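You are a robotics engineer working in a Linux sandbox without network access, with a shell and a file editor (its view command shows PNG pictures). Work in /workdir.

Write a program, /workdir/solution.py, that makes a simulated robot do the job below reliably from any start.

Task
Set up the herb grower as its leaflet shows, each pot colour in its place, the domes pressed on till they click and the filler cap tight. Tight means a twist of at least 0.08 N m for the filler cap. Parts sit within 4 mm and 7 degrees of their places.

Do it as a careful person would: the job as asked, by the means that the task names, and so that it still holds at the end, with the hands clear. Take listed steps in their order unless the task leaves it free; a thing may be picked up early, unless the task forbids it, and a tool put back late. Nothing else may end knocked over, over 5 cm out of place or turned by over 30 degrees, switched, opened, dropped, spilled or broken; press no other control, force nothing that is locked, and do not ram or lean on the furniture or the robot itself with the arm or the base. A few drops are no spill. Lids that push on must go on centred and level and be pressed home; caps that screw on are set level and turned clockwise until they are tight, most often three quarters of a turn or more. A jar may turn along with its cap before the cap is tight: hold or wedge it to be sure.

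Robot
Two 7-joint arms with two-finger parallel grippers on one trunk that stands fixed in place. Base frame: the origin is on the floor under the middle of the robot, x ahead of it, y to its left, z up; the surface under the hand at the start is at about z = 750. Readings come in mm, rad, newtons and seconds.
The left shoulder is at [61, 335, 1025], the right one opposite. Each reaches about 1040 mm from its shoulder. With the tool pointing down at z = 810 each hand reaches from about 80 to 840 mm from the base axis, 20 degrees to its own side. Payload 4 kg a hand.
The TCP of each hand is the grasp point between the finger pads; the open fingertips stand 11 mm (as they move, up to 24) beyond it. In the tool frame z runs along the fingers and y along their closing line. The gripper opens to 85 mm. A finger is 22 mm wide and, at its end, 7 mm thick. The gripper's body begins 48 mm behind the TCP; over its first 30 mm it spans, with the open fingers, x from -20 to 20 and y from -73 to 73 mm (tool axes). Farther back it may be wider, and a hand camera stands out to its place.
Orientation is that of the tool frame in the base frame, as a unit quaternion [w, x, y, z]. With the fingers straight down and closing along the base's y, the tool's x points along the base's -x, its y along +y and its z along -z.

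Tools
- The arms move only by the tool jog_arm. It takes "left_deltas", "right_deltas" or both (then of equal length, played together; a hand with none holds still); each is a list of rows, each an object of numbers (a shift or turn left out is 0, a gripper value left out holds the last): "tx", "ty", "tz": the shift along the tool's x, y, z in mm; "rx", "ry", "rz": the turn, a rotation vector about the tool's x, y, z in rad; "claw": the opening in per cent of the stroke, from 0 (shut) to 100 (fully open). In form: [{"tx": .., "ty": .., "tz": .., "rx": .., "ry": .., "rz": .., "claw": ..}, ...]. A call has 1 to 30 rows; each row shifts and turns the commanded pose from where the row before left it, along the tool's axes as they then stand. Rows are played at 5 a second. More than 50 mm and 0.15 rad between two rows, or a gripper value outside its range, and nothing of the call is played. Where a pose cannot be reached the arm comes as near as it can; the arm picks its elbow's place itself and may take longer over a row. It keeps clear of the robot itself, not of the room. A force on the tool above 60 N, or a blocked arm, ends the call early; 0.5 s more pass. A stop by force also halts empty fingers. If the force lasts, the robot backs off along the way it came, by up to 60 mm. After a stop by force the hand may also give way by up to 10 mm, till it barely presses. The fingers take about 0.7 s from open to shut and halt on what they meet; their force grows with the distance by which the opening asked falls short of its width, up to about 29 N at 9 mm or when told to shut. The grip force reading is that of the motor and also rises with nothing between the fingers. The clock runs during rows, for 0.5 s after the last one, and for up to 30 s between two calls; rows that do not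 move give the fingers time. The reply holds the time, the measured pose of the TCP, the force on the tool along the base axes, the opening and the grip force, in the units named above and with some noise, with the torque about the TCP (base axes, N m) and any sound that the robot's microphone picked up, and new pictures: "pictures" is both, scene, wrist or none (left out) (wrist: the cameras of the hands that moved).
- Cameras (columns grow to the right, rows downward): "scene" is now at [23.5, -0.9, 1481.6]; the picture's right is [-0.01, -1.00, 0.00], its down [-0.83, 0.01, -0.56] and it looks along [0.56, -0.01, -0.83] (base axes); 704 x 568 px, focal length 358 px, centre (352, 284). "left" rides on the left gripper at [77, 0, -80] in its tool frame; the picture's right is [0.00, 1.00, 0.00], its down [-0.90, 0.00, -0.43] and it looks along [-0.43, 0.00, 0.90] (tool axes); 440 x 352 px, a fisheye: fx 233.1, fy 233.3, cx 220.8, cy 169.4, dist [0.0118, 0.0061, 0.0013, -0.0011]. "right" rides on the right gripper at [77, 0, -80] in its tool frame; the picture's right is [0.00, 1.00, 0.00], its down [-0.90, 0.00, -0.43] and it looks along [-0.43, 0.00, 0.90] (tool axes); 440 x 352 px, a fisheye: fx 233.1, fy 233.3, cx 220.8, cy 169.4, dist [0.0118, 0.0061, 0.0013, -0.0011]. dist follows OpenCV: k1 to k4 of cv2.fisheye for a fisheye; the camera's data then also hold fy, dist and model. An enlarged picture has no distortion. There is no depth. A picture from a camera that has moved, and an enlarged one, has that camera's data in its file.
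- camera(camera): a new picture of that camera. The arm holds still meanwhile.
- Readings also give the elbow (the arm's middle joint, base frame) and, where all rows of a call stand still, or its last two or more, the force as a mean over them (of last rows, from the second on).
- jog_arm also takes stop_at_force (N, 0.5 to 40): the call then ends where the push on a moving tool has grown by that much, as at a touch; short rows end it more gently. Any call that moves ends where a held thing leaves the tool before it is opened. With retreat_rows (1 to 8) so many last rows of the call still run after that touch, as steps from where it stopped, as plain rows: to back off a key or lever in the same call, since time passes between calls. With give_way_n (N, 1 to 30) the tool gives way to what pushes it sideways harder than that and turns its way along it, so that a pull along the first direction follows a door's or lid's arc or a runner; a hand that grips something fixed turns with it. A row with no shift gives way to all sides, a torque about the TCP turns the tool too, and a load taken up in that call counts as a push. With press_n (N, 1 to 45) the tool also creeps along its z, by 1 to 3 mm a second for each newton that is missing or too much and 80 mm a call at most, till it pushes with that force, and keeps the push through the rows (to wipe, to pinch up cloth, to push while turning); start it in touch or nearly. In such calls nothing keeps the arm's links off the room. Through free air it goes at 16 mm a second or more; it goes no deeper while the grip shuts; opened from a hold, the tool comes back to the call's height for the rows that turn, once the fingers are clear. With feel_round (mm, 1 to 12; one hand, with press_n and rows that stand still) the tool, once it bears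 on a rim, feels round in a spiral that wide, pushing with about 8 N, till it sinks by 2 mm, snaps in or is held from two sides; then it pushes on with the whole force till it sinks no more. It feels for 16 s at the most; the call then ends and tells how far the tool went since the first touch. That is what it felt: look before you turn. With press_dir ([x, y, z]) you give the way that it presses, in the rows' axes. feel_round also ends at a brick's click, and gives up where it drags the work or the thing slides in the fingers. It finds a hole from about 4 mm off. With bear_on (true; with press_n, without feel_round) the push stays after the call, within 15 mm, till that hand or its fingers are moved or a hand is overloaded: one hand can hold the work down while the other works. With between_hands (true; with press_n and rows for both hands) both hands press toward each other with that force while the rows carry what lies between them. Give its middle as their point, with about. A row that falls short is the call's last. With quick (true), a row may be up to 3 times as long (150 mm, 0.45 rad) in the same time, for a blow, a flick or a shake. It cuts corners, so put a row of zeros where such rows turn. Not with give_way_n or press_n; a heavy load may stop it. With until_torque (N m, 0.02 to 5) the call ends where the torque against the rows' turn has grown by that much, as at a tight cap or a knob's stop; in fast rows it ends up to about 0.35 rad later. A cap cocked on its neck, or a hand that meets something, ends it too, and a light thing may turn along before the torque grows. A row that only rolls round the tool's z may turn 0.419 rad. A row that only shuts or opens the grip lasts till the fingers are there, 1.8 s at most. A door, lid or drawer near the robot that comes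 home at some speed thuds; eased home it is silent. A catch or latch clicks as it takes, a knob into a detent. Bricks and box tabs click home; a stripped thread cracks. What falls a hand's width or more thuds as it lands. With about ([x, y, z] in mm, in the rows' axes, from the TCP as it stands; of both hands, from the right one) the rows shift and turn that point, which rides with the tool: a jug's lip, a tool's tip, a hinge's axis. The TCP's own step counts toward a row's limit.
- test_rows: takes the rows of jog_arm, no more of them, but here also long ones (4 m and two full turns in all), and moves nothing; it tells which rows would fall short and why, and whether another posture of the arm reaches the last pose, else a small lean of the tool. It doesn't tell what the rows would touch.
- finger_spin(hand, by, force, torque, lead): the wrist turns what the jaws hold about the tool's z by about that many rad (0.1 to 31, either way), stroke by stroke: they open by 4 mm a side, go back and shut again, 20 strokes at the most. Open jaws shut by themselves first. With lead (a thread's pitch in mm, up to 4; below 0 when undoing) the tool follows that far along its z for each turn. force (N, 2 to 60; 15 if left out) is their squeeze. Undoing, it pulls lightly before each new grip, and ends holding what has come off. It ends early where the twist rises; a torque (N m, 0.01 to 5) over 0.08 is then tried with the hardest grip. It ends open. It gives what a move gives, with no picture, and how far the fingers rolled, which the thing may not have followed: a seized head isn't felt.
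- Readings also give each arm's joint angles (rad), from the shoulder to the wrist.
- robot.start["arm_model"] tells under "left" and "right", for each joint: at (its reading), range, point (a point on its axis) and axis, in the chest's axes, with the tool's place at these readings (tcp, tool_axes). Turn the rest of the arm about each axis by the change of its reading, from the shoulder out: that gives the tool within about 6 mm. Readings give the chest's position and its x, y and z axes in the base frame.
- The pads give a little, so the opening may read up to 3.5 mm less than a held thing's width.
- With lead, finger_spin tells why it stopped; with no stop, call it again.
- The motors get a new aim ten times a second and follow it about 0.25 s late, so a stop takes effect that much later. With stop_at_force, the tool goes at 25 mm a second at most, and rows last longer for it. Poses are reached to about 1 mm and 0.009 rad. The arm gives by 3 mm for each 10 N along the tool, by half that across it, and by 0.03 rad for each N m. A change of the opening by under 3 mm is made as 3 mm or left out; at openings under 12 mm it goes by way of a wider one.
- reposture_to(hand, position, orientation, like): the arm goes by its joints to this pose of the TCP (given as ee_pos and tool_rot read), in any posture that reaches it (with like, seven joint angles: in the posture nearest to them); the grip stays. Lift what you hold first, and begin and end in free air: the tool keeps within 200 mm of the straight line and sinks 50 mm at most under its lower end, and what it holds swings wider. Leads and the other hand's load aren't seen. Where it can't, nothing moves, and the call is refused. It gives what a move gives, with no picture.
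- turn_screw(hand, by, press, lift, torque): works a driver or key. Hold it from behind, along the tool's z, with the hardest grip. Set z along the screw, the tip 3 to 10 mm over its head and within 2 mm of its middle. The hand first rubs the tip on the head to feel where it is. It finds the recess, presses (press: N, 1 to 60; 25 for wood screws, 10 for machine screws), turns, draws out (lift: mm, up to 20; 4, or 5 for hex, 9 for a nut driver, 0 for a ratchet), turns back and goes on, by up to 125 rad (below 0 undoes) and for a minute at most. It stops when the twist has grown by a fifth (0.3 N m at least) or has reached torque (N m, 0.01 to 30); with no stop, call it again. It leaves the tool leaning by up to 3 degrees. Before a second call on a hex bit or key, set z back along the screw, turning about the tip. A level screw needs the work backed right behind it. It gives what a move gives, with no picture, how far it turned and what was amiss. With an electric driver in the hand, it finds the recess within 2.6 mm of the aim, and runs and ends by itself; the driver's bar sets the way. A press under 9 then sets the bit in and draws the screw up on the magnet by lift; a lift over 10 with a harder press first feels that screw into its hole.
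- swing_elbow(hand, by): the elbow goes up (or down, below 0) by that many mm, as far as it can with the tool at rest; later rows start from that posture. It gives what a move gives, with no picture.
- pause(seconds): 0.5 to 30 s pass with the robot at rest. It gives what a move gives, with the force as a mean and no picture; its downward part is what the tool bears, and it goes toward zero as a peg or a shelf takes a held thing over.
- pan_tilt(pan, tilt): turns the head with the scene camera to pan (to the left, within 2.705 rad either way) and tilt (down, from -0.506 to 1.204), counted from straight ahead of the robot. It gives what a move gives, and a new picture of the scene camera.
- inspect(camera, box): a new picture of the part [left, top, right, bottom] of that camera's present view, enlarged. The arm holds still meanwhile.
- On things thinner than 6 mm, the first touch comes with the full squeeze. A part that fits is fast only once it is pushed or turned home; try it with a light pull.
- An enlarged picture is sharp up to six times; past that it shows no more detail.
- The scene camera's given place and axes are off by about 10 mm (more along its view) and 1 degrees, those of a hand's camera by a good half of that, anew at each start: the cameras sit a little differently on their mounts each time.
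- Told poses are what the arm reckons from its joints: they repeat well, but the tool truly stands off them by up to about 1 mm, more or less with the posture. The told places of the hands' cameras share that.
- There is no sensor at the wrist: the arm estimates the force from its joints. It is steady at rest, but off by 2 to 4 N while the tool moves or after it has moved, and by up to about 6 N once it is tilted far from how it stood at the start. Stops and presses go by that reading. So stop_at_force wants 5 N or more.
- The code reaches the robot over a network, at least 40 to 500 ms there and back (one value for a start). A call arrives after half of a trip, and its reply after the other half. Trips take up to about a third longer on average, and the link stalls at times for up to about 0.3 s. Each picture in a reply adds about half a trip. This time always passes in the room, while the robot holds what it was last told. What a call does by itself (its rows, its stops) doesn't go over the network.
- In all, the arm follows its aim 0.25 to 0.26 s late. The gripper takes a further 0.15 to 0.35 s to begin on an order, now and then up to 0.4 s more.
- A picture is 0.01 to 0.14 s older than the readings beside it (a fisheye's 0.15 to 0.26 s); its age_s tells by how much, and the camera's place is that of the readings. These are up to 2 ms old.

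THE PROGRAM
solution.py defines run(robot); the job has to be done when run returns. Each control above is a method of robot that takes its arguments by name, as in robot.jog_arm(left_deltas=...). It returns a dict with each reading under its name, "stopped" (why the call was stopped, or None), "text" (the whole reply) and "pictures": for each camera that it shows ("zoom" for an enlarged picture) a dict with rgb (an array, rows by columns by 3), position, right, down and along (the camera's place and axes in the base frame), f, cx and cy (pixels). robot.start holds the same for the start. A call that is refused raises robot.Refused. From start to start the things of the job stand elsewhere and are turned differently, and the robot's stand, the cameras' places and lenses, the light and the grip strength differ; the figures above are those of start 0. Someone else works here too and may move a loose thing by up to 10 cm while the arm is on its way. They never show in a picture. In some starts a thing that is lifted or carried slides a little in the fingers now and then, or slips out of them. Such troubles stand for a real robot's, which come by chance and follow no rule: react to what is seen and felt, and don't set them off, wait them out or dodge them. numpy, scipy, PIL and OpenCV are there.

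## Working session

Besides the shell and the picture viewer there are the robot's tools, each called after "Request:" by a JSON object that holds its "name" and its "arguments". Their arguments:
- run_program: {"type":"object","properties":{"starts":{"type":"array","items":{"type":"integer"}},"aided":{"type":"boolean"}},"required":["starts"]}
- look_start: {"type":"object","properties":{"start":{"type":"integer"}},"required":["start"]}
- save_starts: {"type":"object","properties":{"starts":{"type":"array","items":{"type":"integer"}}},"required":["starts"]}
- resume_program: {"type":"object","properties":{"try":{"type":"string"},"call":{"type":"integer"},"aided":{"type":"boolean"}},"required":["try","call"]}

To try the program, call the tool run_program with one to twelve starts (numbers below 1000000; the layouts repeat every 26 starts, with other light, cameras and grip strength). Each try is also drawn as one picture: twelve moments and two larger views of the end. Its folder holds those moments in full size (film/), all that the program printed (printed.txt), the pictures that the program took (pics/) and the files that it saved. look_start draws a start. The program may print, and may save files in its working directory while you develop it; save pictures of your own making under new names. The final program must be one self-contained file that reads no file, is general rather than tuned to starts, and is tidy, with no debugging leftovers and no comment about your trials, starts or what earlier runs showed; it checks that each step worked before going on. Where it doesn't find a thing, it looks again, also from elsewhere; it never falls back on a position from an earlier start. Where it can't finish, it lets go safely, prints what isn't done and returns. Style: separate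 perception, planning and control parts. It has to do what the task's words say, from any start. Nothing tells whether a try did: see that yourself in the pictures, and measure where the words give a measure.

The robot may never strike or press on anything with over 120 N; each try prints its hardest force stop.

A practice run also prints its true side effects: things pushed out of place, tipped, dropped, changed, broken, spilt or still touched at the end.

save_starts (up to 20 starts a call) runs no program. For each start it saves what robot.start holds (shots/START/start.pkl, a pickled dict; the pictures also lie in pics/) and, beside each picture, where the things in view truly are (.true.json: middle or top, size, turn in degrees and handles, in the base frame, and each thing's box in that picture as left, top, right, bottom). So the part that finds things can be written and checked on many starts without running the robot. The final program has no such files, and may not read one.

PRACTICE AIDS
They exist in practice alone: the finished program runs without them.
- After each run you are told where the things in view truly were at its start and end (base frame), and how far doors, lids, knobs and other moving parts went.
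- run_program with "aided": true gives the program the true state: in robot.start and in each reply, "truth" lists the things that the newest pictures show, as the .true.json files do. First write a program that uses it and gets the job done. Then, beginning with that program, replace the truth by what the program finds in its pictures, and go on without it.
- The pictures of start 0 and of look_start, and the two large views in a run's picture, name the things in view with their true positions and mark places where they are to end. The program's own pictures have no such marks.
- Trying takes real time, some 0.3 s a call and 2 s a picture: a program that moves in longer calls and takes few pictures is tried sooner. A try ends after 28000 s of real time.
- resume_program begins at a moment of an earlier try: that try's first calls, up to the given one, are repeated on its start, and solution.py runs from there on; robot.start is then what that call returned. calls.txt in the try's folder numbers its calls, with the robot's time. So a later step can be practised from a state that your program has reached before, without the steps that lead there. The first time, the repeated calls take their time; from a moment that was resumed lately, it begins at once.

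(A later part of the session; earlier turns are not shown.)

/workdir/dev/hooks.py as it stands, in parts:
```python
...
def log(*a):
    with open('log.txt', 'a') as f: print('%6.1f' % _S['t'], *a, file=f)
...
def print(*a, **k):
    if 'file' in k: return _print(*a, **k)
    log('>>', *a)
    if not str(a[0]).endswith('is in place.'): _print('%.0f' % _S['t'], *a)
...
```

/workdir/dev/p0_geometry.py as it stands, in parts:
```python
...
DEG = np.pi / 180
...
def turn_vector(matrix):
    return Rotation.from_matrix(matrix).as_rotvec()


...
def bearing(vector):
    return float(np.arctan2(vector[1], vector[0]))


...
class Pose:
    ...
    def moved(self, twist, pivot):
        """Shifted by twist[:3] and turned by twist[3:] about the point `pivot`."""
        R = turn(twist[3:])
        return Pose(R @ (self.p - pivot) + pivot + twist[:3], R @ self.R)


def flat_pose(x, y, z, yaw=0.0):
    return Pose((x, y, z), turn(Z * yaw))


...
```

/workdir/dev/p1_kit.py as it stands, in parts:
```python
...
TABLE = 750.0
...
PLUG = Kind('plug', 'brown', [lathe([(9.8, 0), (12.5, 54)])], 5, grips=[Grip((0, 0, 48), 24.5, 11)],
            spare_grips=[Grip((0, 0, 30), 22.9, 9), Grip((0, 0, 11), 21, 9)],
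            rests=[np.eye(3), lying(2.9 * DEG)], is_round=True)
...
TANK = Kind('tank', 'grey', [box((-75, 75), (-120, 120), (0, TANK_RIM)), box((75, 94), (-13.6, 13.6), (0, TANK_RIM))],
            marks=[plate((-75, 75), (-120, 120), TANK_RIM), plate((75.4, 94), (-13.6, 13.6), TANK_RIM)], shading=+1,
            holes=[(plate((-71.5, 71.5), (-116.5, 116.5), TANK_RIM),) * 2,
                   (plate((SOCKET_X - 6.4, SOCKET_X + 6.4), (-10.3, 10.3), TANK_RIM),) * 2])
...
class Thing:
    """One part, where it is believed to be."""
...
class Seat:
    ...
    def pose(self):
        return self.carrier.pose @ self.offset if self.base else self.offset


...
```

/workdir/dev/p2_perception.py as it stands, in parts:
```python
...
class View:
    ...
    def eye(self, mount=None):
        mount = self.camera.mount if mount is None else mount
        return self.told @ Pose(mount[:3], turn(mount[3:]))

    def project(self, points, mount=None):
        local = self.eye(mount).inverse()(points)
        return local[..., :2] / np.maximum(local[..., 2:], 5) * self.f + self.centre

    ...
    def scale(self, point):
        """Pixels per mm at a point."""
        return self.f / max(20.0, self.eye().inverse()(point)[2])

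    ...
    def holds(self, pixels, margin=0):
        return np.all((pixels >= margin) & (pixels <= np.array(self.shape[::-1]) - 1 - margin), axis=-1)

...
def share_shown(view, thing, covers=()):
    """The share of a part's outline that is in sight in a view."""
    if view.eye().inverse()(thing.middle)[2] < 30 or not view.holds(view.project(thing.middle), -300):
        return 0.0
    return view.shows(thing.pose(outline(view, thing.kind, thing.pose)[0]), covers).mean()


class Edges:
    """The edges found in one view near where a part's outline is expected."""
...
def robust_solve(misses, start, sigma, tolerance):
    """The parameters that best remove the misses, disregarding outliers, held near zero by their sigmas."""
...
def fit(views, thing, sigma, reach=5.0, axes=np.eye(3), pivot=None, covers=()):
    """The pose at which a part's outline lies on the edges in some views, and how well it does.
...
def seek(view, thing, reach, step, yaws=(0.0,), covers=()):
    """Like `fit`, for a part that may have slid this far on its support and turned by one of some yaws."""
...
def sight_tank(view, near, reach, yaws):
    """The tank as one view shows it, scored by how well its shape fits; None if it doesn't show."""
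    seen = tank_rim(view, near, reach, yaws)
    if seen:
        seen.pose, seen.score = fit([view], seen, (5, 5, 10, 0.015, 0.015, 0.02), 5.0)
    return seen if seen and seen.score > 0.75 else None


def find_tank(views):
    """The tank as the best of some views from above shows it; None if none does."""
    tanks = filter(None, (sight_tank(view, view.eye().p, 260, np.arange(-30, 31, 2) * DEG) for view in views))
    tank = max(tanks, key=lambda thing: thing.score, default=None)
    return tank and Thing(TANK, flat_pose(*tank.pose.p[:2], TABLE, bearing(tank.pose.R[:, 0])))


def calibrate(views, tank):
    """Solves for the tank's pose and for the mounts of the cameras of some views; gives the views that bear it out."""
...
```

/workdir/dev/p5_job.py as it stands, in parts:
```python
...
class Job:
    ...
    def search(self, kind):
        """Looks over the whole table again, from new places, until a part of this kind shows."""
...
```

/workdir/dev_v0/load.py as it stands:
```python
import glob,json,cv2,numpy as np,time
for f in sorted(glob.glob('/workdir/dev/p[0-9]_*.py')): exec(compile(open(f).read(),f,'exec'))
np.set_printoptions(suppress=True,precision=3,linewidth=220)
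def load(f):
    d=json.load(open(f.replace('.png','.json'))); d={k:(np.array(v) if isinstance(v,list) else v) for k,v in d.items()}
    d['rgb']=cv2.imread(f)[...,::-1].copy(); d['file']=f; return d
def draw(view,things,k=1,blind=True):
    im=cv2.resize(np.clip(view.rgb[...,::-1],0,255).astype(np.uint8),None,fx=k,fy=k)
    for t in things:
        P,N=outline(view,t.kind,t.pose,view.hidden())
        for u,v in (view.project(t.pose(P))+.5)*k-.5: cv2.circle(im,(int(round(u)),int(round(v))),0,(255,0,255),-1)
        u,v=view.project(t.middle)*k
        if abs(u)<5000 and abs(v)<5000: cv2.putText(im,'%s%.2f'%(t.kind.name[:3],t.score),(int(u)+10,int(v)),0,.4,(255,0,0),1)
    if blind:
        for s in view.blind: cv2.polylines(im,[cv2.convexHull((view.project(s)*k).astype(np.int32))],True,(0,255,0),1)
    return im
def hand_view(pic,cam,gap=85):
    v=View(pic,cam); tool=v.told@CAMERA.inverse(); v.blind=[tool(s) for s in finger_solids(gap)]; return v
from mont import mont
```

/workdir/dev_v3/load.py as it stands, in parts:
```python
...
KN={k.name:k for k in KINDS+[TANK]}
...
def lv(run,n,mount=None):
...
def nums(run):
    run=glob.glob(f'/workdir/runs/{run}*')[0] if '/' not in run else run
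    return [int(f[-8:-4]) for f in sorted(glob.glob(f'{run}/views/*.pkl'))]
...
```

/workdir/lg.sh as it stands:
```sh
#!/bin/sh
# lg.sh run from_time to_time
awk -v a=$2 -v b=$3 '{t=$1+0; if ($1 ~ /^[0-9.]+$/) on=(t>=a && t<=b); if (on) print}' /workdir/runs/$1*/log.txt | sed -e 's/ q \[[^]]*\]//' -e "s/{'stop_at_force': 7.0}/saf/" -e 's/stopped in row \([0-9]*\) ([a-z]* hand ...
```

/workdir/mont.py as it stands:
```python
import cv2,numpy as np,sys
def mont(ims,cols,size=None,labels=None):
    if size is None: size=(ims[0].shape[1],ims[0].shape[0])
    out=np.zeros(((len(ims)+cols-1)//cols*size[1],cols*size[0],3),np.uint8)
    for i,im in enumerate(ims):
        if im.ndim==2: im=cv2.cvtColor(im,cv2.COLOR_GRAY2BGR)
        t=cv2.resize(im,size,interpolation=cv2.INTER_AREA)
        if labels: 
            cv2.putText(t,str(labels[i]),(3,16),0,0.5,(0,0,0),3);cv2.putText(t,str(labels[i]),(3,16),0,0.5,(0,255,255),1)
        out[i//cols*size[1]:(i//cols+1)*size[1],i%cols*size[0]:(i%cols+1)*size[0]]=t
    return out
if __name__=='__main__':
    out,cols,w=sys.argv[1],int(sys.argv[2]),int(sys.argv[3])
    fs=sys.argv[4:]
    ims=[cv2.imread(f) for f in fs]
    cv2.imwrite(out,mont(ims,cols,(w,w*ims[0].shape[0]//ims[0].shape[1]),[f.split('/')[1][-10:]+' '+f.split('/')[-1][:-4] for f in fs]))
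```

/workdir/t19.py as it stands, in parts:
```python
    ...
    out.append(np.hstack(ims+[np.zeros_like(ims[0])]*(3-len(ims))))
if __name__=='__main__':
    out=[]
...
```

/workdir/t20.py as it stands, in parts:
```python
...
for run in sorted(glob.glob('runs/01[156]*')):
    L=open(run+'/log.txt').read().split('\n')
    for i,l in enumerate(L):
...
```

```bash
cd /workdir && cat > t23.py <<'E'
exec(open('/workdir/dev/load.py').read())
def first(run):
    N=nums(run); V=[lv(run,n) for n in N[:14]]; return V
run=sys.argv[1]
V=first(run); tank=find_tank(V[:8]); 
for v in V: v.camera.mount=np.zeros(6)
tank=find_tank(V[:8]); print(tank.pose.p)
for v in V:
    s=sight_tank(v,tank.middle,40,bearing(tank.pose.R[:,0])+np.arange(-3,3.1,1.5)*DEG)
    print(v.n,v.camera.name,v.tool.p,s and (s.pose.p,round(s.score,2)))
ok=calibrate(V,tank); print(tank.pose.p,[v.n for v in ok],{v.camera.name:v.camera.mount*[1,1,1,1e3,1e3,1e3] for v in ok})
ims=[]
for v in V:
    if share_shown(v,tank)>.3:
        p,q=fit([v],tank,(3,3,0,0,0,.02),3.0); p2,q2=fit([v],tank,(3,3,5,0.02,0.02,.02),3.0)
        print(v.n,v.camera.name,'shown %.2f'%share_shown(v,tank),p.p-tank.pose.p,'%.2f'%q,p2.p-tank.pose.p,turn_vector(p2.R@tank.pose.R.T)*1e3,'%.2f'%q2)
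        if v.eye().p[2]<1200: ims.append(draw(v,[(tank,M)]))
cv2.imwrite('tmp/a.png',mont(ims,3,(520,520)))
E
python3 t23.py 017_start46
```

```text
[561.64 -44.81 750.  ]
5 left [ 430.3  439.7 1150.6] None
8 left [ 719.7  441.1 1148.2] None
11 left [ 720.8  149.4 1149.7] (array([561.37, -45.39, 755.58]), np.float64(0.95))
14 left [ 430.   150.5 1148.6] (array([562.78, -43.75, 751.39]), np.float64(0.92))
19 right [ 430.2 -440.3 1150.6] None
22 right [ 719.6 -439.5 1149.6] None
25 right [ 721.1 -149.5 1149.5] (array([561.02, -40.89, 748.23]), np.float64(0.95))
28 right [ 429.4 -149.5 1149.5] (array([561.63, -44.82, 744.96]), np.float64(0.92))
31 right [565.5 -35.4 948.6] None
34 right [501.8 -55.5 912. ] (array([564.22, -44.26, 746.76]), np.float64(0.99))
37 right [561.1 -43.9 949.3] (array([559.57, -39.18, 748.05]), np.float64(0.98))
42 left [566.3 -54.5 948.6] (array([559.72, -41.17, 754.66]), np.float64(0.96))
45 left [501.9 -34.4 911.4] (array([560.79, -42.73, 754.48]), np.float64(0.99))
48 left [561.7 -45.5 948.4] (array([567.51, -40.05, 754.8 ]), np.float64(0.95))
[563.39 -38.76 749.57] [11, 14, 25, 28, 34, 37, 42, 45, 48] {'left': array([-3.54,  2.14,  5.26,  9.83, -2.77,  5.47]), 'right': array([ -2.45,   2.99,  -2.45,  12.91,  -4.92, -14.01])}
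11 left shown 0.49 [ 0.18 -0.35 -0.  ] 0.99 [-0.08 -0.61 -0.95] [-1.25 -5.59  1.3 ] 1.00
14 left shown 0.75 [-0.33 -0.12  0.  ] 0.89 [-0.04 -0.62 -1.36] [-2.44  1.84 -0.55] 0.91
25 right shown 0.67 [-0.17 -0.4  -0.  ] 0.98 [-0.41  0.2  -0.92] [ 8.01 -3.79 -0.88] 0.98
28 right shown 1.00 [ 0.15 -0.03  0.  ] 0.92 [0.09 0.14 0.02] [6.28 0.82 1.48] 0.92
31 right shown 0.95 [ 1.66 -2.96  0.  ] 0.96 [ 1.64 -2.87  0.92] [ 4.79  1.6  -1.87] 0.96
34 right shown 0.86 [ 0.13 -1.96  0.  ] 1.00 [ 0.19 -1.9  -0.43] [ 5.42 -0.49  0.84] 1.00
37 right shown 0.92 [0.11 0.23 0.  ] 0.98 [0.46 0.33 0.78] [-0.19 -5.93 -0.8 ] 0.98
42 left shown 0.93 [ 0.01 -0.11 -0.  ] 0.96 [ 0.09 -0.22  0.09] [-3.   -1.65 -0.1 ] 0.97
45 left shown 0.85 [-0.07  0.03  0.  ] 0.99 [ 0.01  0.02 -0.18] [ 2.29 -0.92  0.37] 1.00
48 left shown 0.94 [0.   0.17 0.  ] 0.96 [0.1  0.23 0.21] [ 3.48 -1.86  0.97] 0.96
```

View /workdir/tmp/a.png

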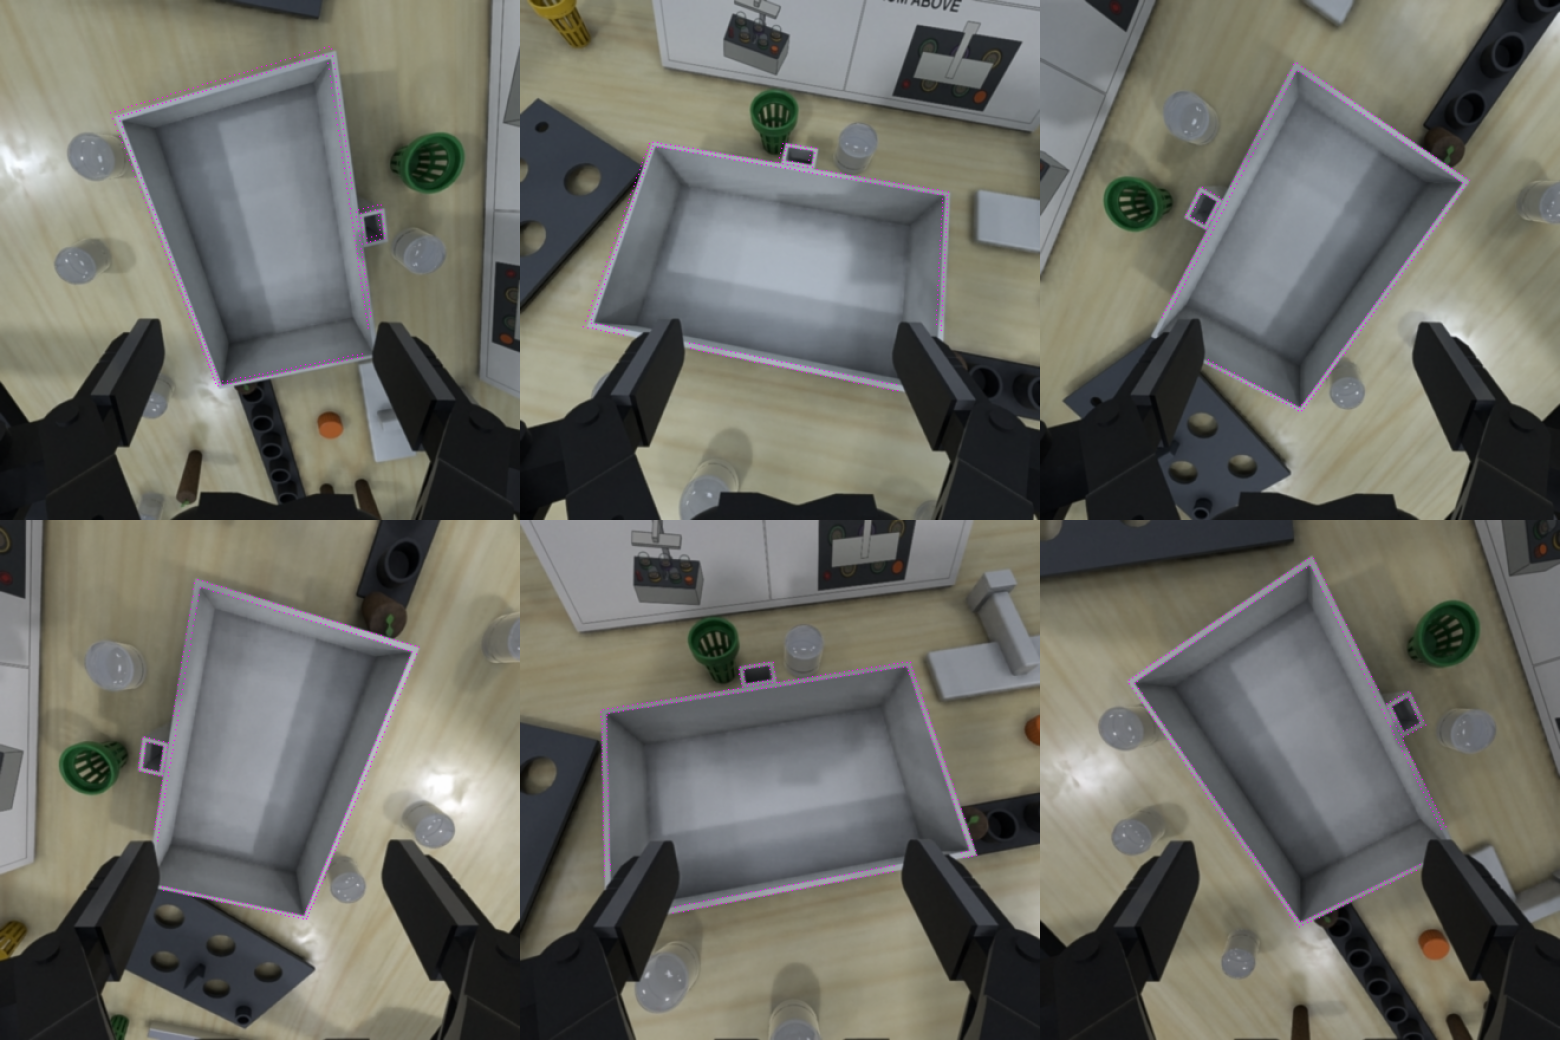

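```bash
cd /workdir && cat > t24.py <<'E'
exec(open('/workdir/dev/load.py').read())
import re
def samples(run):
    out=[]
    for l in open(run+'/log.txt'):
        m=re.search(r'fit (\d+) (\w+ pot|plug) q (\S+) moved \[([^]]*)\].*true-err \[([^]]*)\] tilt 0 ',l)
        if m and float(m.group(3))>.85 and int(m.group(1)) not in [o[0].n for o in out]:
            v=lv(run,int(m.group(1)))
            if v.load: continue
            kind=KN[m.group(2)]
            T=[t for t in v.truth if kind.name.split()[-1] in t['name'] and t['tilt']==0 and t['centre'][2]<780]
            T=[t for t in T if v.holds(v.project(np.array(t['centre'])),30) and v.scale(np.array(t['centre']))>1.5 and (kind is PLUG or kind.name.split()[0] in t['name'])]
            if not T: continue
            t=max(T,key=lambda t:v.scale(np.array(t['centre'])))
            out.append((v,Thing(kind,flat_pose(*t['centre'][:2],TABLE))))
    return out
def errors(S):
    E=[]
    for v,t in S:
        p,q=seek(v,t,5,1.0)
        if q>.7: E.append(p.p[:2]-t.pose.p[:2])
    return np.array(E)
def cal(views,tank,tols,again=0,sv=0):
    ok=calibrate(views,tank) if tols is None else None
    if ok is not None: return ok
    edges=[]
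    for view in views:
        seen=sight_tank(view,tank.middle,40,bearing(tank.pose.R[:,0])+np.arange(-3,3.1,1.5)*DEG)
        if seen: edges.append(Edges(view,TANK,seen.pose,(),2.0))
    cameras=list({e.view.camera.name:e.view.camera for e in edges}.values())
    for it in range(again+1):
        sigma=np.r_[30,30,0.3,0.05,np.tile([5,5,8,0.012,0.012,0.012],len(cameras))]
        n0=len(sigma)
        if sv: sigma=np.r_[sigma,np.tile([sv,sv,sv,sv*.002,sv*.002,sv*.002],len(edges))]
        def posed(x): return tank.pose.moved(np.r_[x[:3],0,0,x[3]],tank.pose.p)
        def misses(x): return np.concatenate([e.misses(posed(x),x[4:n0].reshape(-1,6)[cameras.index(e.view.camera)]+(x[n0+6*i:n0+6*i+6] if sv else 0)) for i,e in enumerate(edges)])
        x=np.zeros(len(sigma))
        for tol in tols: x=robust_solve(misses,x,sigma,tol)
        tank.pose=posed(x)
        for c,m in zip(cameras,x[4:n0].reshape(-1,6)): c.mount=m
        if it<again:
            edges=[]
            for v in views:
                if share_shown(v,tank)>.4:
                    p,q=fit([v],tank,(3,3,3,.01,.01,.02),5.0)
                    if q>.75: edges.append(Edges(v,TANK,p,(),2.0))
    return [e.view for e in edges]
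if __name__=='__main__':
  for run in sorted(glob.glob('runs/01[567]*')):
    V=[lv(run,n) for n in nums(run)[:14]]; S=samples(run)
    if not S: continue
    print(run,len(S))
    for name,a in (('old',(None,)),('ls',((100,10,3),1)),('nuis',((100,3,1),1,.7))):
        for v in V: v.camera.mount=np.zeros(6)
        tank=find_tank(V[:8]); t0=time.time(); ok=cal(V,tank,*a); dt=time.time()-t0
        E=errors(S); L=np.linalg.norm(E,axis=1)
        print('  %-5s %.1fs n %d tank'%(name,dt,len(ok)),tank.pose.p,'err mean',E.mean(0),'rms %.2f max %.2f'%(np.sqrt((L**2).mean()),L.max()),len(E),[(V[i].camera.mount*[1,1,1,1e3,1e3,1e3]).round(1).tolist() for i in (0,4)])
E
time python3 t24.py
```

```text
runs/016_start46 8
  old   1.4s n 9 tank [563.4  -38.52 749.75] err mean [-2.11 -0.47] rms 2.32 max 2.96 8 [[-2.9, 1.8, 5.0, 8.9, -5.7, 4.3], [-2.9, 2.9, -2.5, 12.9, -4.2, -14.9]]
  ls    1.8s n 10 tank [564.09 -39.29 750.24] err mean [-1.23  0.16] rms 1.42 max 1.95 8 [[-3.4, 0.8, 4.7, 7.5, -2.5, 2.9], [-5.1, 1.4, -3.3, 11.9, 2.0, -17.1]]
  nuis  2.5s n 10 tank [564.19 -39.34 750.01] err mean [-0.76  0.15] rms 0.94 max 1.19 8 [[-3.7, 0.6, 4.6, 7.0, -1.9, 3.8], [-4.5, 0.5, -3.0, 9.7, 0.2, -15.5]]
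runs/016_start47 9
  old   1.5s n 10 tank [615.8    9.98 749.94] err mean [0.4  0.07] rms 0.65 max 1.26 9 [[4.7, -6.8, 0.9, 0.8, 8.6, -9.9], [2.1, 0.4, 9.2, -7.6, 13.1, -4.9]]
  ls    1.7s n 10 tank [615.76   9.89 750.01] err mean [ 0.35 -0.02] rms 0.57 max 1.15 9 [[4.6, -6.8, 0.8, 0.8, 9.0, -9.3], [2.2, 0.6, 9.2, -7.4, 12.7, -5.0]]
  nuis  2.4s n 10 tank [615.69   9.96 750.  ] err mean [ 0.31 -0.12] rms 0.47 max 0.97 9 [[4.8, -7.2, 0.7, -0.2, 8.0, -8.7], [2.4, 0.9, 8.9, -6.8, 12.2, -5.4]]
runs/017_start46 17
  old   1.5s n 9 tank [563.39 -38.76 749.57] err mean [-1.83 -0.85] rms 2.41 max 3.07 17 [[-3.5, 2.1, 5.3, 9.8, -2.8, 5.5], [-2.5, 3.0, -2.4, 12.9, -4.9, -14.0]]
  ls    1.8s n 10 tank [564.2  -39.41 749.78] err mean [-1.09  0.16] rms 1.31 max 1.88 17 [[-4.0, 1.2, 5.2, 9.0, -0.2, 4.3], [-5.0, 1.5, -2.9, 12.0, 1.5, -15.7]]
  nuis  2.4s n 10 tank [564.15 -39.37 749.97] err mean [-0.81  0.13] rms 1.10 max 1.92 17 [[-3.7, 0.9, 4.6, 7.7, -1.3, 4.5], [-4.5, 0.7, -3.0, 9.7, -0.1, -15.2]]
runs/017_start47 16
  old   1.3s n 10 tank [615.22   9.8  750.02] err mean [-0.08 -0.01] rms 0.73 max 1.10 16 [[4.1, -6.4, 0.7, 0.4, 9.4, -9.4], [2.5, 1.3, 9.0, -6.7, 12.8, -5.2]]
  ls    1.8s n 10 tank [615.32  10.13 750.68] err mean [ 0.11 -0.05] rms 0.65 max 1.06 16 [[4.4, -7.0, -0.3, -0.4, 8.0, -8.5], [2.8, 1.1, 8.4, -7.3, 11.1, -4.6]]
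  nuis  2.4s n 10 tank [615.3   10.27 750.08] err mean [0.07 0.04] rms 0.59 max 1.00 16 [[4.4, -6.9, 0.2, -0.1, 7.5, -8.4], [2.5, 1.4, 8.7, -6.4, 11.8, -5.1]]
real	1m45.482s
user	1m49.373s
sys	0m0.758s
```

```bash
cd /workdir && for r in 016_start46 016_start47 017_start46 017_start47; do echo $r $(ls runs/$r/views | wc -l); ls -l --time-style=full-iso runs/$r/views | awk 'NR==2||NR%40==0{print $7,$9}' | cut -c1-8,19-30 | tr '\n' ' '; ls -l --time-style=full-iso runs/$r/views | tail -1| awk '{print $7}'; done; nproc; uptime; ./lg.sh 017_start47 0 3000 | grep "state\|>>\|study" | head -70; ./lg.sh 017_start47 975 1010
```

```text
016_start46 81
02:45:52 0005.pkl 02:53:07 0163.pkl 03:02:40 0347.pkl 03:02:48.011053087
016_start47 119
02:45:51 0005.pkl 02:53:25 0166.pkl 03:03:32 0379.pkl 03:13:55 0561.pkl 03:13:55.763077492
017_start46 236
03:29:22 0005.pkl 03:37:51 0172.pkl 03:50:37 0347.pkl 04:06:28 0525.pkl 04:32:02 0708.pkl 04:48:37 0838.pkl 05:06:50.383325099
017_start47 123
03:29:20 0005.pkl 03:37:26 0168.pkl 03:47:54 0367.pkl 04:06:05 0560.pkl 04:07:17.643194518
2
 05:14:26 up  8:25,  0 users,  load average: 0.34, 0.37, 0.33
 72.5 == state 48 before pot deck 1
 118.6 >> The pot deck is in place.
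 118.6 == state 68 before green pot 2
 148.2 >> The green pot is in place.
 148.2 == state 87 before purple pot 3
 175.1 >> The purple pot is in place.
 175.1 == state 106 before yellow pot 4
 200.8 >> The yellow pot is in place.
 200.8 == state 125 before yellow pot 5
 228.9 >> The yellow pot is in place.
 228.9 == state 144 before green pot 6
 257.7 >> The green pot is in place.
 257.7 == state 163 before plug 7
 288.5 >> The plug is in place.
 288.5 == state 184 before plug 8
 299.9 study [187, 190, 193] 3.4s plug [ 524.2 -163.6 761.2] -> [ 524.1 -163.6 761.2] tilt 87 bottom 750.0 0.82 true-err [ 0.1 -0.6 0.2] tilt 87 yaw 11.0
 347.4 >> The plug is in place.
 347.4 == state 222 before plug 9
 373.1 >> The plug is in place.
 373.1 == state 241 before plug 10
 386.3 study [244, 247, 250] 4.2s plug [ 419.9 -151. 761.2] -> [ 420.4 -151.1 761.2] tilt 87 bottom 750.0 0.79 true-err [ 0.4 -1.1 0.2] tilt 87 yaw 31.0
 417.6 >> The plug is in place.
 417.6 == state 267 before plug 11
 445.6 >> The plug is in place.
 445.6 == state 286 before dome 12
 507.0 >> The dome is in place.
 507.0 == state 324 before dome 13
 538.9 >> The dome is in place.
 538.9 == state 347 before dome 14
 559.3 study [353, 356, 359] 3.4s dome [ 459.5 -316.4 768.5] -> [ 459.1 -316.6 768.5] tilt 0 bottom 750.0 0.76 
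 593.4 >> The dome is in place.
 593.4 == state 379 before dome 15
 630.1 >> The dome is in place.
 630.1 == state 401 before dome 16
 668.7 study [404, 407, 410] 2.7s dome [ 584.4 -644.1 768.5] -> [ 569.1 -617.8 798.3] tilt 10 bottom 776.8 0.65 
 705.7 study [413, 416, 419] 4.7s dome [ 571.6 -620.9 798.3] -> None
 736.6 study [431, 434, 437] 4.3s dome [ 465.2 -391.8 768.5] -> [ 464.4 -392. 768.5] tilt 0 bottom 750.0 0.72 
 773.8 >> The dome is in place.
 773.8 == state 456 before filler cap 17
 871.8 >> The filler cap is in place.
 871.8 == state 478 before level float 18
 903.1 >> The level float is in place.
 903.1 == state 499 before lamp pole 19
 960.7 >> The lamp pole is in place.
 960.7 == state 533 before lamp 20
 996.6 >> The lamp is not where it was.
1038.4 >> The lamp is in place.
1046.4 >> The herb grower is set up.
 976.8 #540 r 5 [ 777.5 -261.8 817.6] yaw 2 tilt 15 F [1.5, 1.8, -1.1] g 81.1 
 976.8 fit 541 lamp q 0.64 moved [-0.2 0.8 -0. ] [ 0. 0. -0.1] true-err [ 0.5 -1.1 -0.1] tilt 0 yaw -178.0
 980.0 #542 r 12 {'stop_at_force': 7} [ 777.4 -262.3 772.6] yaw 2 tilt 15 F [0.0, 0.2, -0.9] g 81.1 
 981.9 #543 r 1 [ 777.6 -262.5 773.2] yaw 2 tilt 15 F [-0.2, 0.9, -1.0] g 55.9 
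 985.0 #545 r 12 [ 654.6 -321.7 788.4] yaw 60 tilt 15 F [0.3, 1.8, -2.0] g 55.9 
 987.5 #546 r 10 {'stop_at_force': 7} [ 655.2 -322.4 773. ] yaw 60 tilt 15 F [-0.7, 1.3, 0.6] g 55.9 TOUCH10 
 988.7 #547 r 1 [ 655.2 -322.4 773. ] yaw 60 tilt 15 F [-0.5, 1.4, 0.2] g 66.0 
 989.9 #548 r 3 [ 655.1 -322.4 812.7] yaw 60 tilt 15 F [-0.9, 1.1, -0.5] g 66.0 
 989.9 plan lamp [ 700.7 -310.6 765.8] 0.2s cost 3.7 side -1 pick [ 738.6 -332.6 782.8] yaw -30 tilt 30 gap 54 drop 0.0 -> seat [695.5 8.9 972.7] yaw -1 tilt 30
 994.0 #550 r 16 [ 657.9 -286. 943.5] yaw -30 tilt 30 F [1.2, 2.5, -1.9] g 85.3 
 994.0 notice [551] 0.4s lamp [ 700.4 -311.9 765.8] 0.96
 994.0 plan lamp [ 700.4 -311.9 765.8] 0.2s cost 3.7 side -1 pick [ 738.3 -333.7 782.8] yaw -30 tilt 30 gap 54 drop 0.0 -> seat [695.5 8.9 972.7] yaw -1 tilt 30
 996.6 #553 r 6 [ 737.7 -334.7 820.5] yaw -30 tilt 30 F [1.6, 0.8, -1.5] g 55.1 
 996.6 fit 554 lamp q 0.17 moved [ 0.8 -0.5 -0. ] [ 0. -0. 0.1] 
 996.6 >> The lamp is not where it was.
 996.6 plan lamp [ 700.4 -311.9 765.8] 0.2s cost 3.8 side -1 pick [ 738.3 -333.7 782.8] yaw 150 tilt -30 gap 54 drop 0.0 -> seat [695.5 8.9 972.7] yaw 179 tilt -30
1003.3 #556 r 28 [ 661.8 -288.1 943.8] yaw 150 tilt -0 F [0.5, -0.3, -1.0] g 85.3 
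1003.3 notice [557] 0.3s lamp [ 710.5 -392.5 765.9] 0.90
1005.0 #559 r 3 [ 643.6 -279.9 984.9] yaw 150 tilt 0 F [0.1, 1.0, -0.3] g 85.3 
1005.0 notice [560] 0.4s lamp [ 710.1 -392.9 765.9] 0.92
1005.0 plan lamp [ 710.1 -392.9 765.9] 0.2s cost 3.6 side -1 pick [ 750.9 -408.7 783. ] yaw -21 tilt 30 gap 54 drop 0.0 -> seat [695.5 8.9 972.7] yaw -1 tilt 30
```

```bash
cd /workdir && for r in runs/011* runs/015*; do echo $r $(ls $r/views | wc -l) $(ls -l --time-style=full-iso $r/views | awk 'NR==2{print $7}' | cut -c1-8) $(ls -l --time-style=full-iso $r/views | tail -1| awk '{print $7}' | cut -c1-8) $(tail -1 $r/log.txt | cut -c1-50); done; ./lg.sh 017_start47 445 508 150 | grep -v "^ *[0-9.]* notice"; ./lg.sh 017_start47 785 872 220
```

```text
runs/011_start0 75 23:48:43 00:17:09
runs/011_start2 70 23:48:45 00:12:31
runs/011_start3 33 23:48:43 23:56:21
runs/011_start4 36 23:48:44 23:57:34
runs/015_start1 88 01:55:26 02:30:21 1106.6 #554 jog_ r 15 [ 420.3 -519.4 1080. ] ya
runs/015_start21 47 01:55:25 02:06:37
runs/015_start3 77 01:55:24 02:19:49 819.3 #482 jog_ r 14 [ 418.8 -520.4 1080.3] ya
runs/015_start9 82 01:55:23 02:21:49 957.7 #521 jog_ r 12 [ 419.9 -520.8 1080.2] ya
 445.6 #285 r 3 [577.1 -38.4 902.5] yaw 60 tilt -0 F [0.9, 2.1, 0.1] g 85.3 
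 445.6 fit 286 pot deck q 1.00 moved [ 0.4 -0.2 -0. ] [-0. -0. -0.] true-err [ 0.4 -0.6 0. ] tilt 0 yaw -90.0
 445.6 fit 286 plug q 1.00 moved [-0.2 1.2 0.7] [-0.4 0.1 -0. ] true-err [ 0.5 -0.5 0.5] tilt 0 yaw 158.0
 445.6 fit 286 plug q 1.00 moved [-0.4 1.1 0. ] [-0. 0. -0.] true-err [ 0.4 -0.6 -0.2] tilt 0 yaw 158.0
 445.6 >> The plug is in place.
 445.6 == state 286 before dome 12
 445.6 plan dome [778.2 -37.6 768.5] 3.5s cost 4.6 side 1 pick [774.6 -31.3 785.4] yaw -60 tilt 35 gap 50 drop 0.0 -> STOP [696.4 214.7 785.4] yaw -60
 452.9 #288 r 14 [ 420.8 -520.3 1079.9] yaw 0 tilt 10 F [0.7, 1.6, -0.3] g 85.3 
 457.1 #290 l 17 [756.2 3.8 854.2] yaw -60 tilt 35 F [-1.0, -0.6, 0.2] g 85.3 
 457.1 fit 291 dome q 0.91 moved [ 0. -0. -0.] [0. 0. 0.] true-err [-0. 0.4 0.5] tilt 0 yaw -123.0
 457.1 plan dome [777.9 -36.6 768.5] 2.7s cost 4.6 side 1 pick [774.3 -30.3 785.4] yaw -60 tilt 35 gap 50 drop 0.0 -> STOP [696.4 214.7 785.4] yaw -60
 462.8 #293 l 4 [774.6 -30.1 826.3] yaw -60 tilt 35 F [-2.2, -0.3, 0.5] g 49.9 
 462.8 fit 294 dome q 1.00 moved [ 0. 0.3 -0. ] [-0. -0. -0.] true-err [-0. 0.7 0.5] tilt 0 yaw -123.0
 465.8 #295 l 11 {'stop_at_force': 7} [774.2 -30.5 784.4] yaw -60 tilt 35 F [-0.8, -1.1, 1.0] g 49.9 
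 467.2 #296 l 1 [774. -30.7 785.7] yaw -60 tilt 35 F [-1.6, -1.0, 1.4] g 34.3 
 471.8 #298 l 19 [696.2 214.4 800.2] yaw -60 tilt 35 F [-0.9, -0.6, 0.1] g 34.3 
 474.4 #299 l 10 {'stop_at_force': 7} [696.3 215. 785.5] yaw -60 tilt 35 F [-0.8, -0.7, 2.2] g 34.3 TOUCH10 
 475.6 #300 l 1 [696.3 215. 785.5] yaw -60 tilt 35 F [-0.7, -0.7, 1.3] g 49.1 
 476.8 #301 l 3 [696.8 215. 825.7] yaw -60 tilt 35 F [-1.8, -0.5, 0.6] g 49.1 
 476.8 plan dome [699.9 208.9 768.5] 1.1s cost 1.3 side 1 pick [698.9 209.2 784. ] yaw -15 tilt 5 gap 64 drop 0.0 -> seat [647.4 82.3 862.4] yaw -30 t
 480.8 #303 l 11 [693.3 210.8 850.9] yaw -15 tilt 5 F [-0.5, 1.0, 1.4] g 85.3 
 480.8 fit 304 dome q 0.87 moved [ 0. 0. -0.] [-0. 0. 0.] true-err [0.4 0.8 0.5] tilt 0 yaw -124.0
 480.8 plan dome [700.4 208.8 768.5] 0.9s cost 1.3 side 1 pick [699.3 209.1 784. ] yaw -15 tilt 5 gap 64 drop 0.0 -> seat [647.4 82.3 862.4] yaw -30 t
 483.4 #306 l 3 [699.4 209.1 824.5] yaw -15 tilt 5 F [0.4, 0.9, 1.7] g 64.5 
 483.4 fit 307 dome q 1.00 moved [-0.1 -0.1 0. ] [-0. -0. 0.] true-err [0.3 0.7 0.5] tilt 0 yaw -124.0
 486.4 #308 l 11 {'stop_at_force': 7} [699.8 209. 783.7] yaw -15 tilt 5 F [0.0, 1.3, 2.5] g 64.5 
 488.3 #309 l 1 [699.6 209. 784.1] yaw -15 tilt 6 F [-0.1, 1.8, 2.3] g 34.1 
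 491.4 #311 l 12 [648.2 82.1 903.3] yaw -30 tilt 5 F [0.3, 0.0, 1.3] g 34.1 
 491.4 fit 312 dome q 1.00 moved [0.7 0.4 0. ] [-0.1 -0.2 0. ] true-err [ 0.1 1.4 -0.3] tilt 0 yaw -139.0
 491.4 fit 312 dome q 0.64 moved [-0.1 0.3 -0.2] [0.5 0.8 0. ] true-err [ 2.4 -0.5 -7.1] tilt 0 yaw -139.0
 491.4 fit 312 green pot q 0.98 moved [-0.3 0.5 0. ] [-0. -0. 0.] true-err [-0.9 1.3 0. ] tilt 0 yaw 74.0
 493.1 #313 l 3 [647.3 85.9 885.4] yaw -30 tilt 6 F [-0.3, -0.5, 0.9] g 37.2 
 494.9 #314 l 6 {'stop_at_force': 7} [646.6 86.5 874.9] yaw -30 tilt 5 F [-0.2, -0.7, 1.3] g 37.2 
 496.4 #315 l 5 {'stop_at_force': 7} [647.9 85.1 869.2] yaw -31 tilt 6 F [-0.2, 0.6, 1.8] g 37.2 TOUCH5 
 498.4 #316 l 5 {'stop_at_force': 7} [647.5 86.5 863. ] yaw -30 tilt 5 F [-0.9, 1.1, 2.1] g 37.2 TOUCH5 
 500.0 #317 l 5 {'press_n': 12} [647.5 86.3 862.7] yaw -30 tilt 5 F [-2.4, 2.2, 12.1] g 37.2 
 501.6 #318 l 5 {'press_n': 28} [648.5 85.8 861.7] yaw -30 tilt 5 F [-6.2, 3.7, 27.5] g 37.2 {'heard': 'snap'} 
 502.7 #319 l 3 [648.6 85.8 861.8] yaw -30 tilt 5 F [-3.0, 2.2, 17.5] g 37.2 
 504.5 #320 l 1 [648.4 85.8 861.8] yaw -30 tilt 5 F [-0.7, 1.0, 0.8] g 48.9 
 505.7 #321 l 3 [647. 86.6 893.8] yaw -30 tilt 4 F [0.0, 0.2, 0.0] g 48.9 
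 507.0 #323 l 3 [635.1 94.1 917.2] yaw -30 tilt 4 F [-1.0, -0.1, 0.8] g 84.8 
 507.0 fit 324 pot deck q 0.98 moved [-0.2 1.9 0. ] [0. 0. 0.1] true-err [0.2 1.3 0. ] tilt 0 yaw -90.0
 507.0 fit 324 dome q 0.98 moved [ 1.5 -2.1 -1. ] [-0. 0.2 0. ] true-err [ 0.2 1.2 -1.1] tilt 0 yaw -138.0
 507.0 fit 324 dome q 1.00 moved [ 2. -2.3 -0. ] [0. 0. 0.] true-err [ 0.7 0.9 -0.2] tilt 0 yaw -138.0
 507.0 >> The dome is in place.
 507.0 == state 324 before dome 13
 507.0 plan dome [451.5 104.2 768.5] 2.2s cost 1.6 side 1 pick [450.7 105. 784. ] yaw -45 tilt 5 gap 64 drop 0.0 -> seat [648.5 13. 862.4] yaw -30 til
 786.3 #464 r 1 [375. -61.6 777.3] yaw 60 tilt 0 F [0.8, 0.5, -0.5] g 29.9 
 789.9 #466 r 14 [571.5 -84.9 888.9] yaw 45 tilt 0 F [-0.5, 0.4, -0.9] g 29.9 
 789.9 fit 467 filler cap q 0.85 moved [-0.3 -0.1 0. ] [0. 0. 0.] 
 789.9 fit 467 filler cap q 0.88 moved [-0.2 -0.2 0.1] [ 0. 0. -0.] 
 789.9 fit 467 pot deck q 0.95 moved [-0. -0.5 0. ] [-0. 0. 0.] true-err [0.1 0.9 0. ] tilt 0 yaw -90.0
 791.5 #468 r 3 [572.1 -82.4 871.2] yaw 44 tilt -0 F [2.0, 1.1, -0.1] g 29.9 
 793.3 #469 r 6 {'stop_at_force': 7} [571.9 -82.4 860.5] yaw 45 tilt -0 F [0.6, 1.4, 0.0] g 29.9 
 794.6 #470 r 2 {'stop_at_force': 7} [571.4 -82.7 858.7] yaw 45 tilt 0 F [0.6, 1.9, 0.1] g 29.9 TOUCH2 
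 796.2 #471 r 5 {'press_n': 10} [571.4 -82.7 858.6] yaw 45 tilt 0 F [-2.0, 0.0, 9.5] g 29.9 
 797.3 #472 r 3 [571.5 -82.6 858.6] yaw 45 tilt 0 F [-1.2, 0.9, 6.5] g 29.9 
 855.9 #473 fing r 0 {'by': 16, 'force': 25, 'torque': 0.16, 'lead': 2.8} [571.2 -84.2 855. ] yaw -81 tilt 0 F [-0.4, 1.4, -0.8] g 44.5 {'fingers rolled': 12.427, 'strokes': 6} the twist at the wrist rose to the torque a
 868.8 #474 fing r 0 {'by': 16, 'force': 25, 'torque': 0.16, 'lead': 2.8} [570.3 -84. 854.9] yaw -89 tilt 0 F [0.1, 1.5, -0.1] g 44.5 {'fingers rolled': 0.035, 'strokes': 2} the twist at the wrist rose to the torque aske
 870.0 #475 r 3 [570.6 -83.8 900.5] yaw -89 tilt 0 F [0.5, 1.4, -0.8] g 44.5 
 871.8 #477 r 3 [570.1 -69.7 894.6] yaw -89 tilt 0 F [0.1, 0.6, -0.2] g 85.3 
 871.8 fit 478 pot deck q 1.00 moved [ 1.4 -2. -0. ] [-0. 0. -1.] true-err [ 0.5 -0.1 0. ] tilt 0 yaw -91.0
 871.8 fit 478 filler cap q 1.00 moved [-0.1 0.8 0.3] [ 0.2 -0. -0. ] 
 871.8 fit 478 filler cap q 0.99 moved [-0.1 0.9 0. ] [-0. -0. -0.] 
 871.8 >> The filler cap is in place.
 871.8 == state 478 before level float 18
 871.8 plan level float [ 487.4 -120.9 790. ] 1.1s cost 1.3 side 1 pick [ 487.4 -120.9 830.3] yaw -60 tilt 0 gap 41 drop 0.0 -> seat [575.9 107. 854.3] yaw -46 tilt -0
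```

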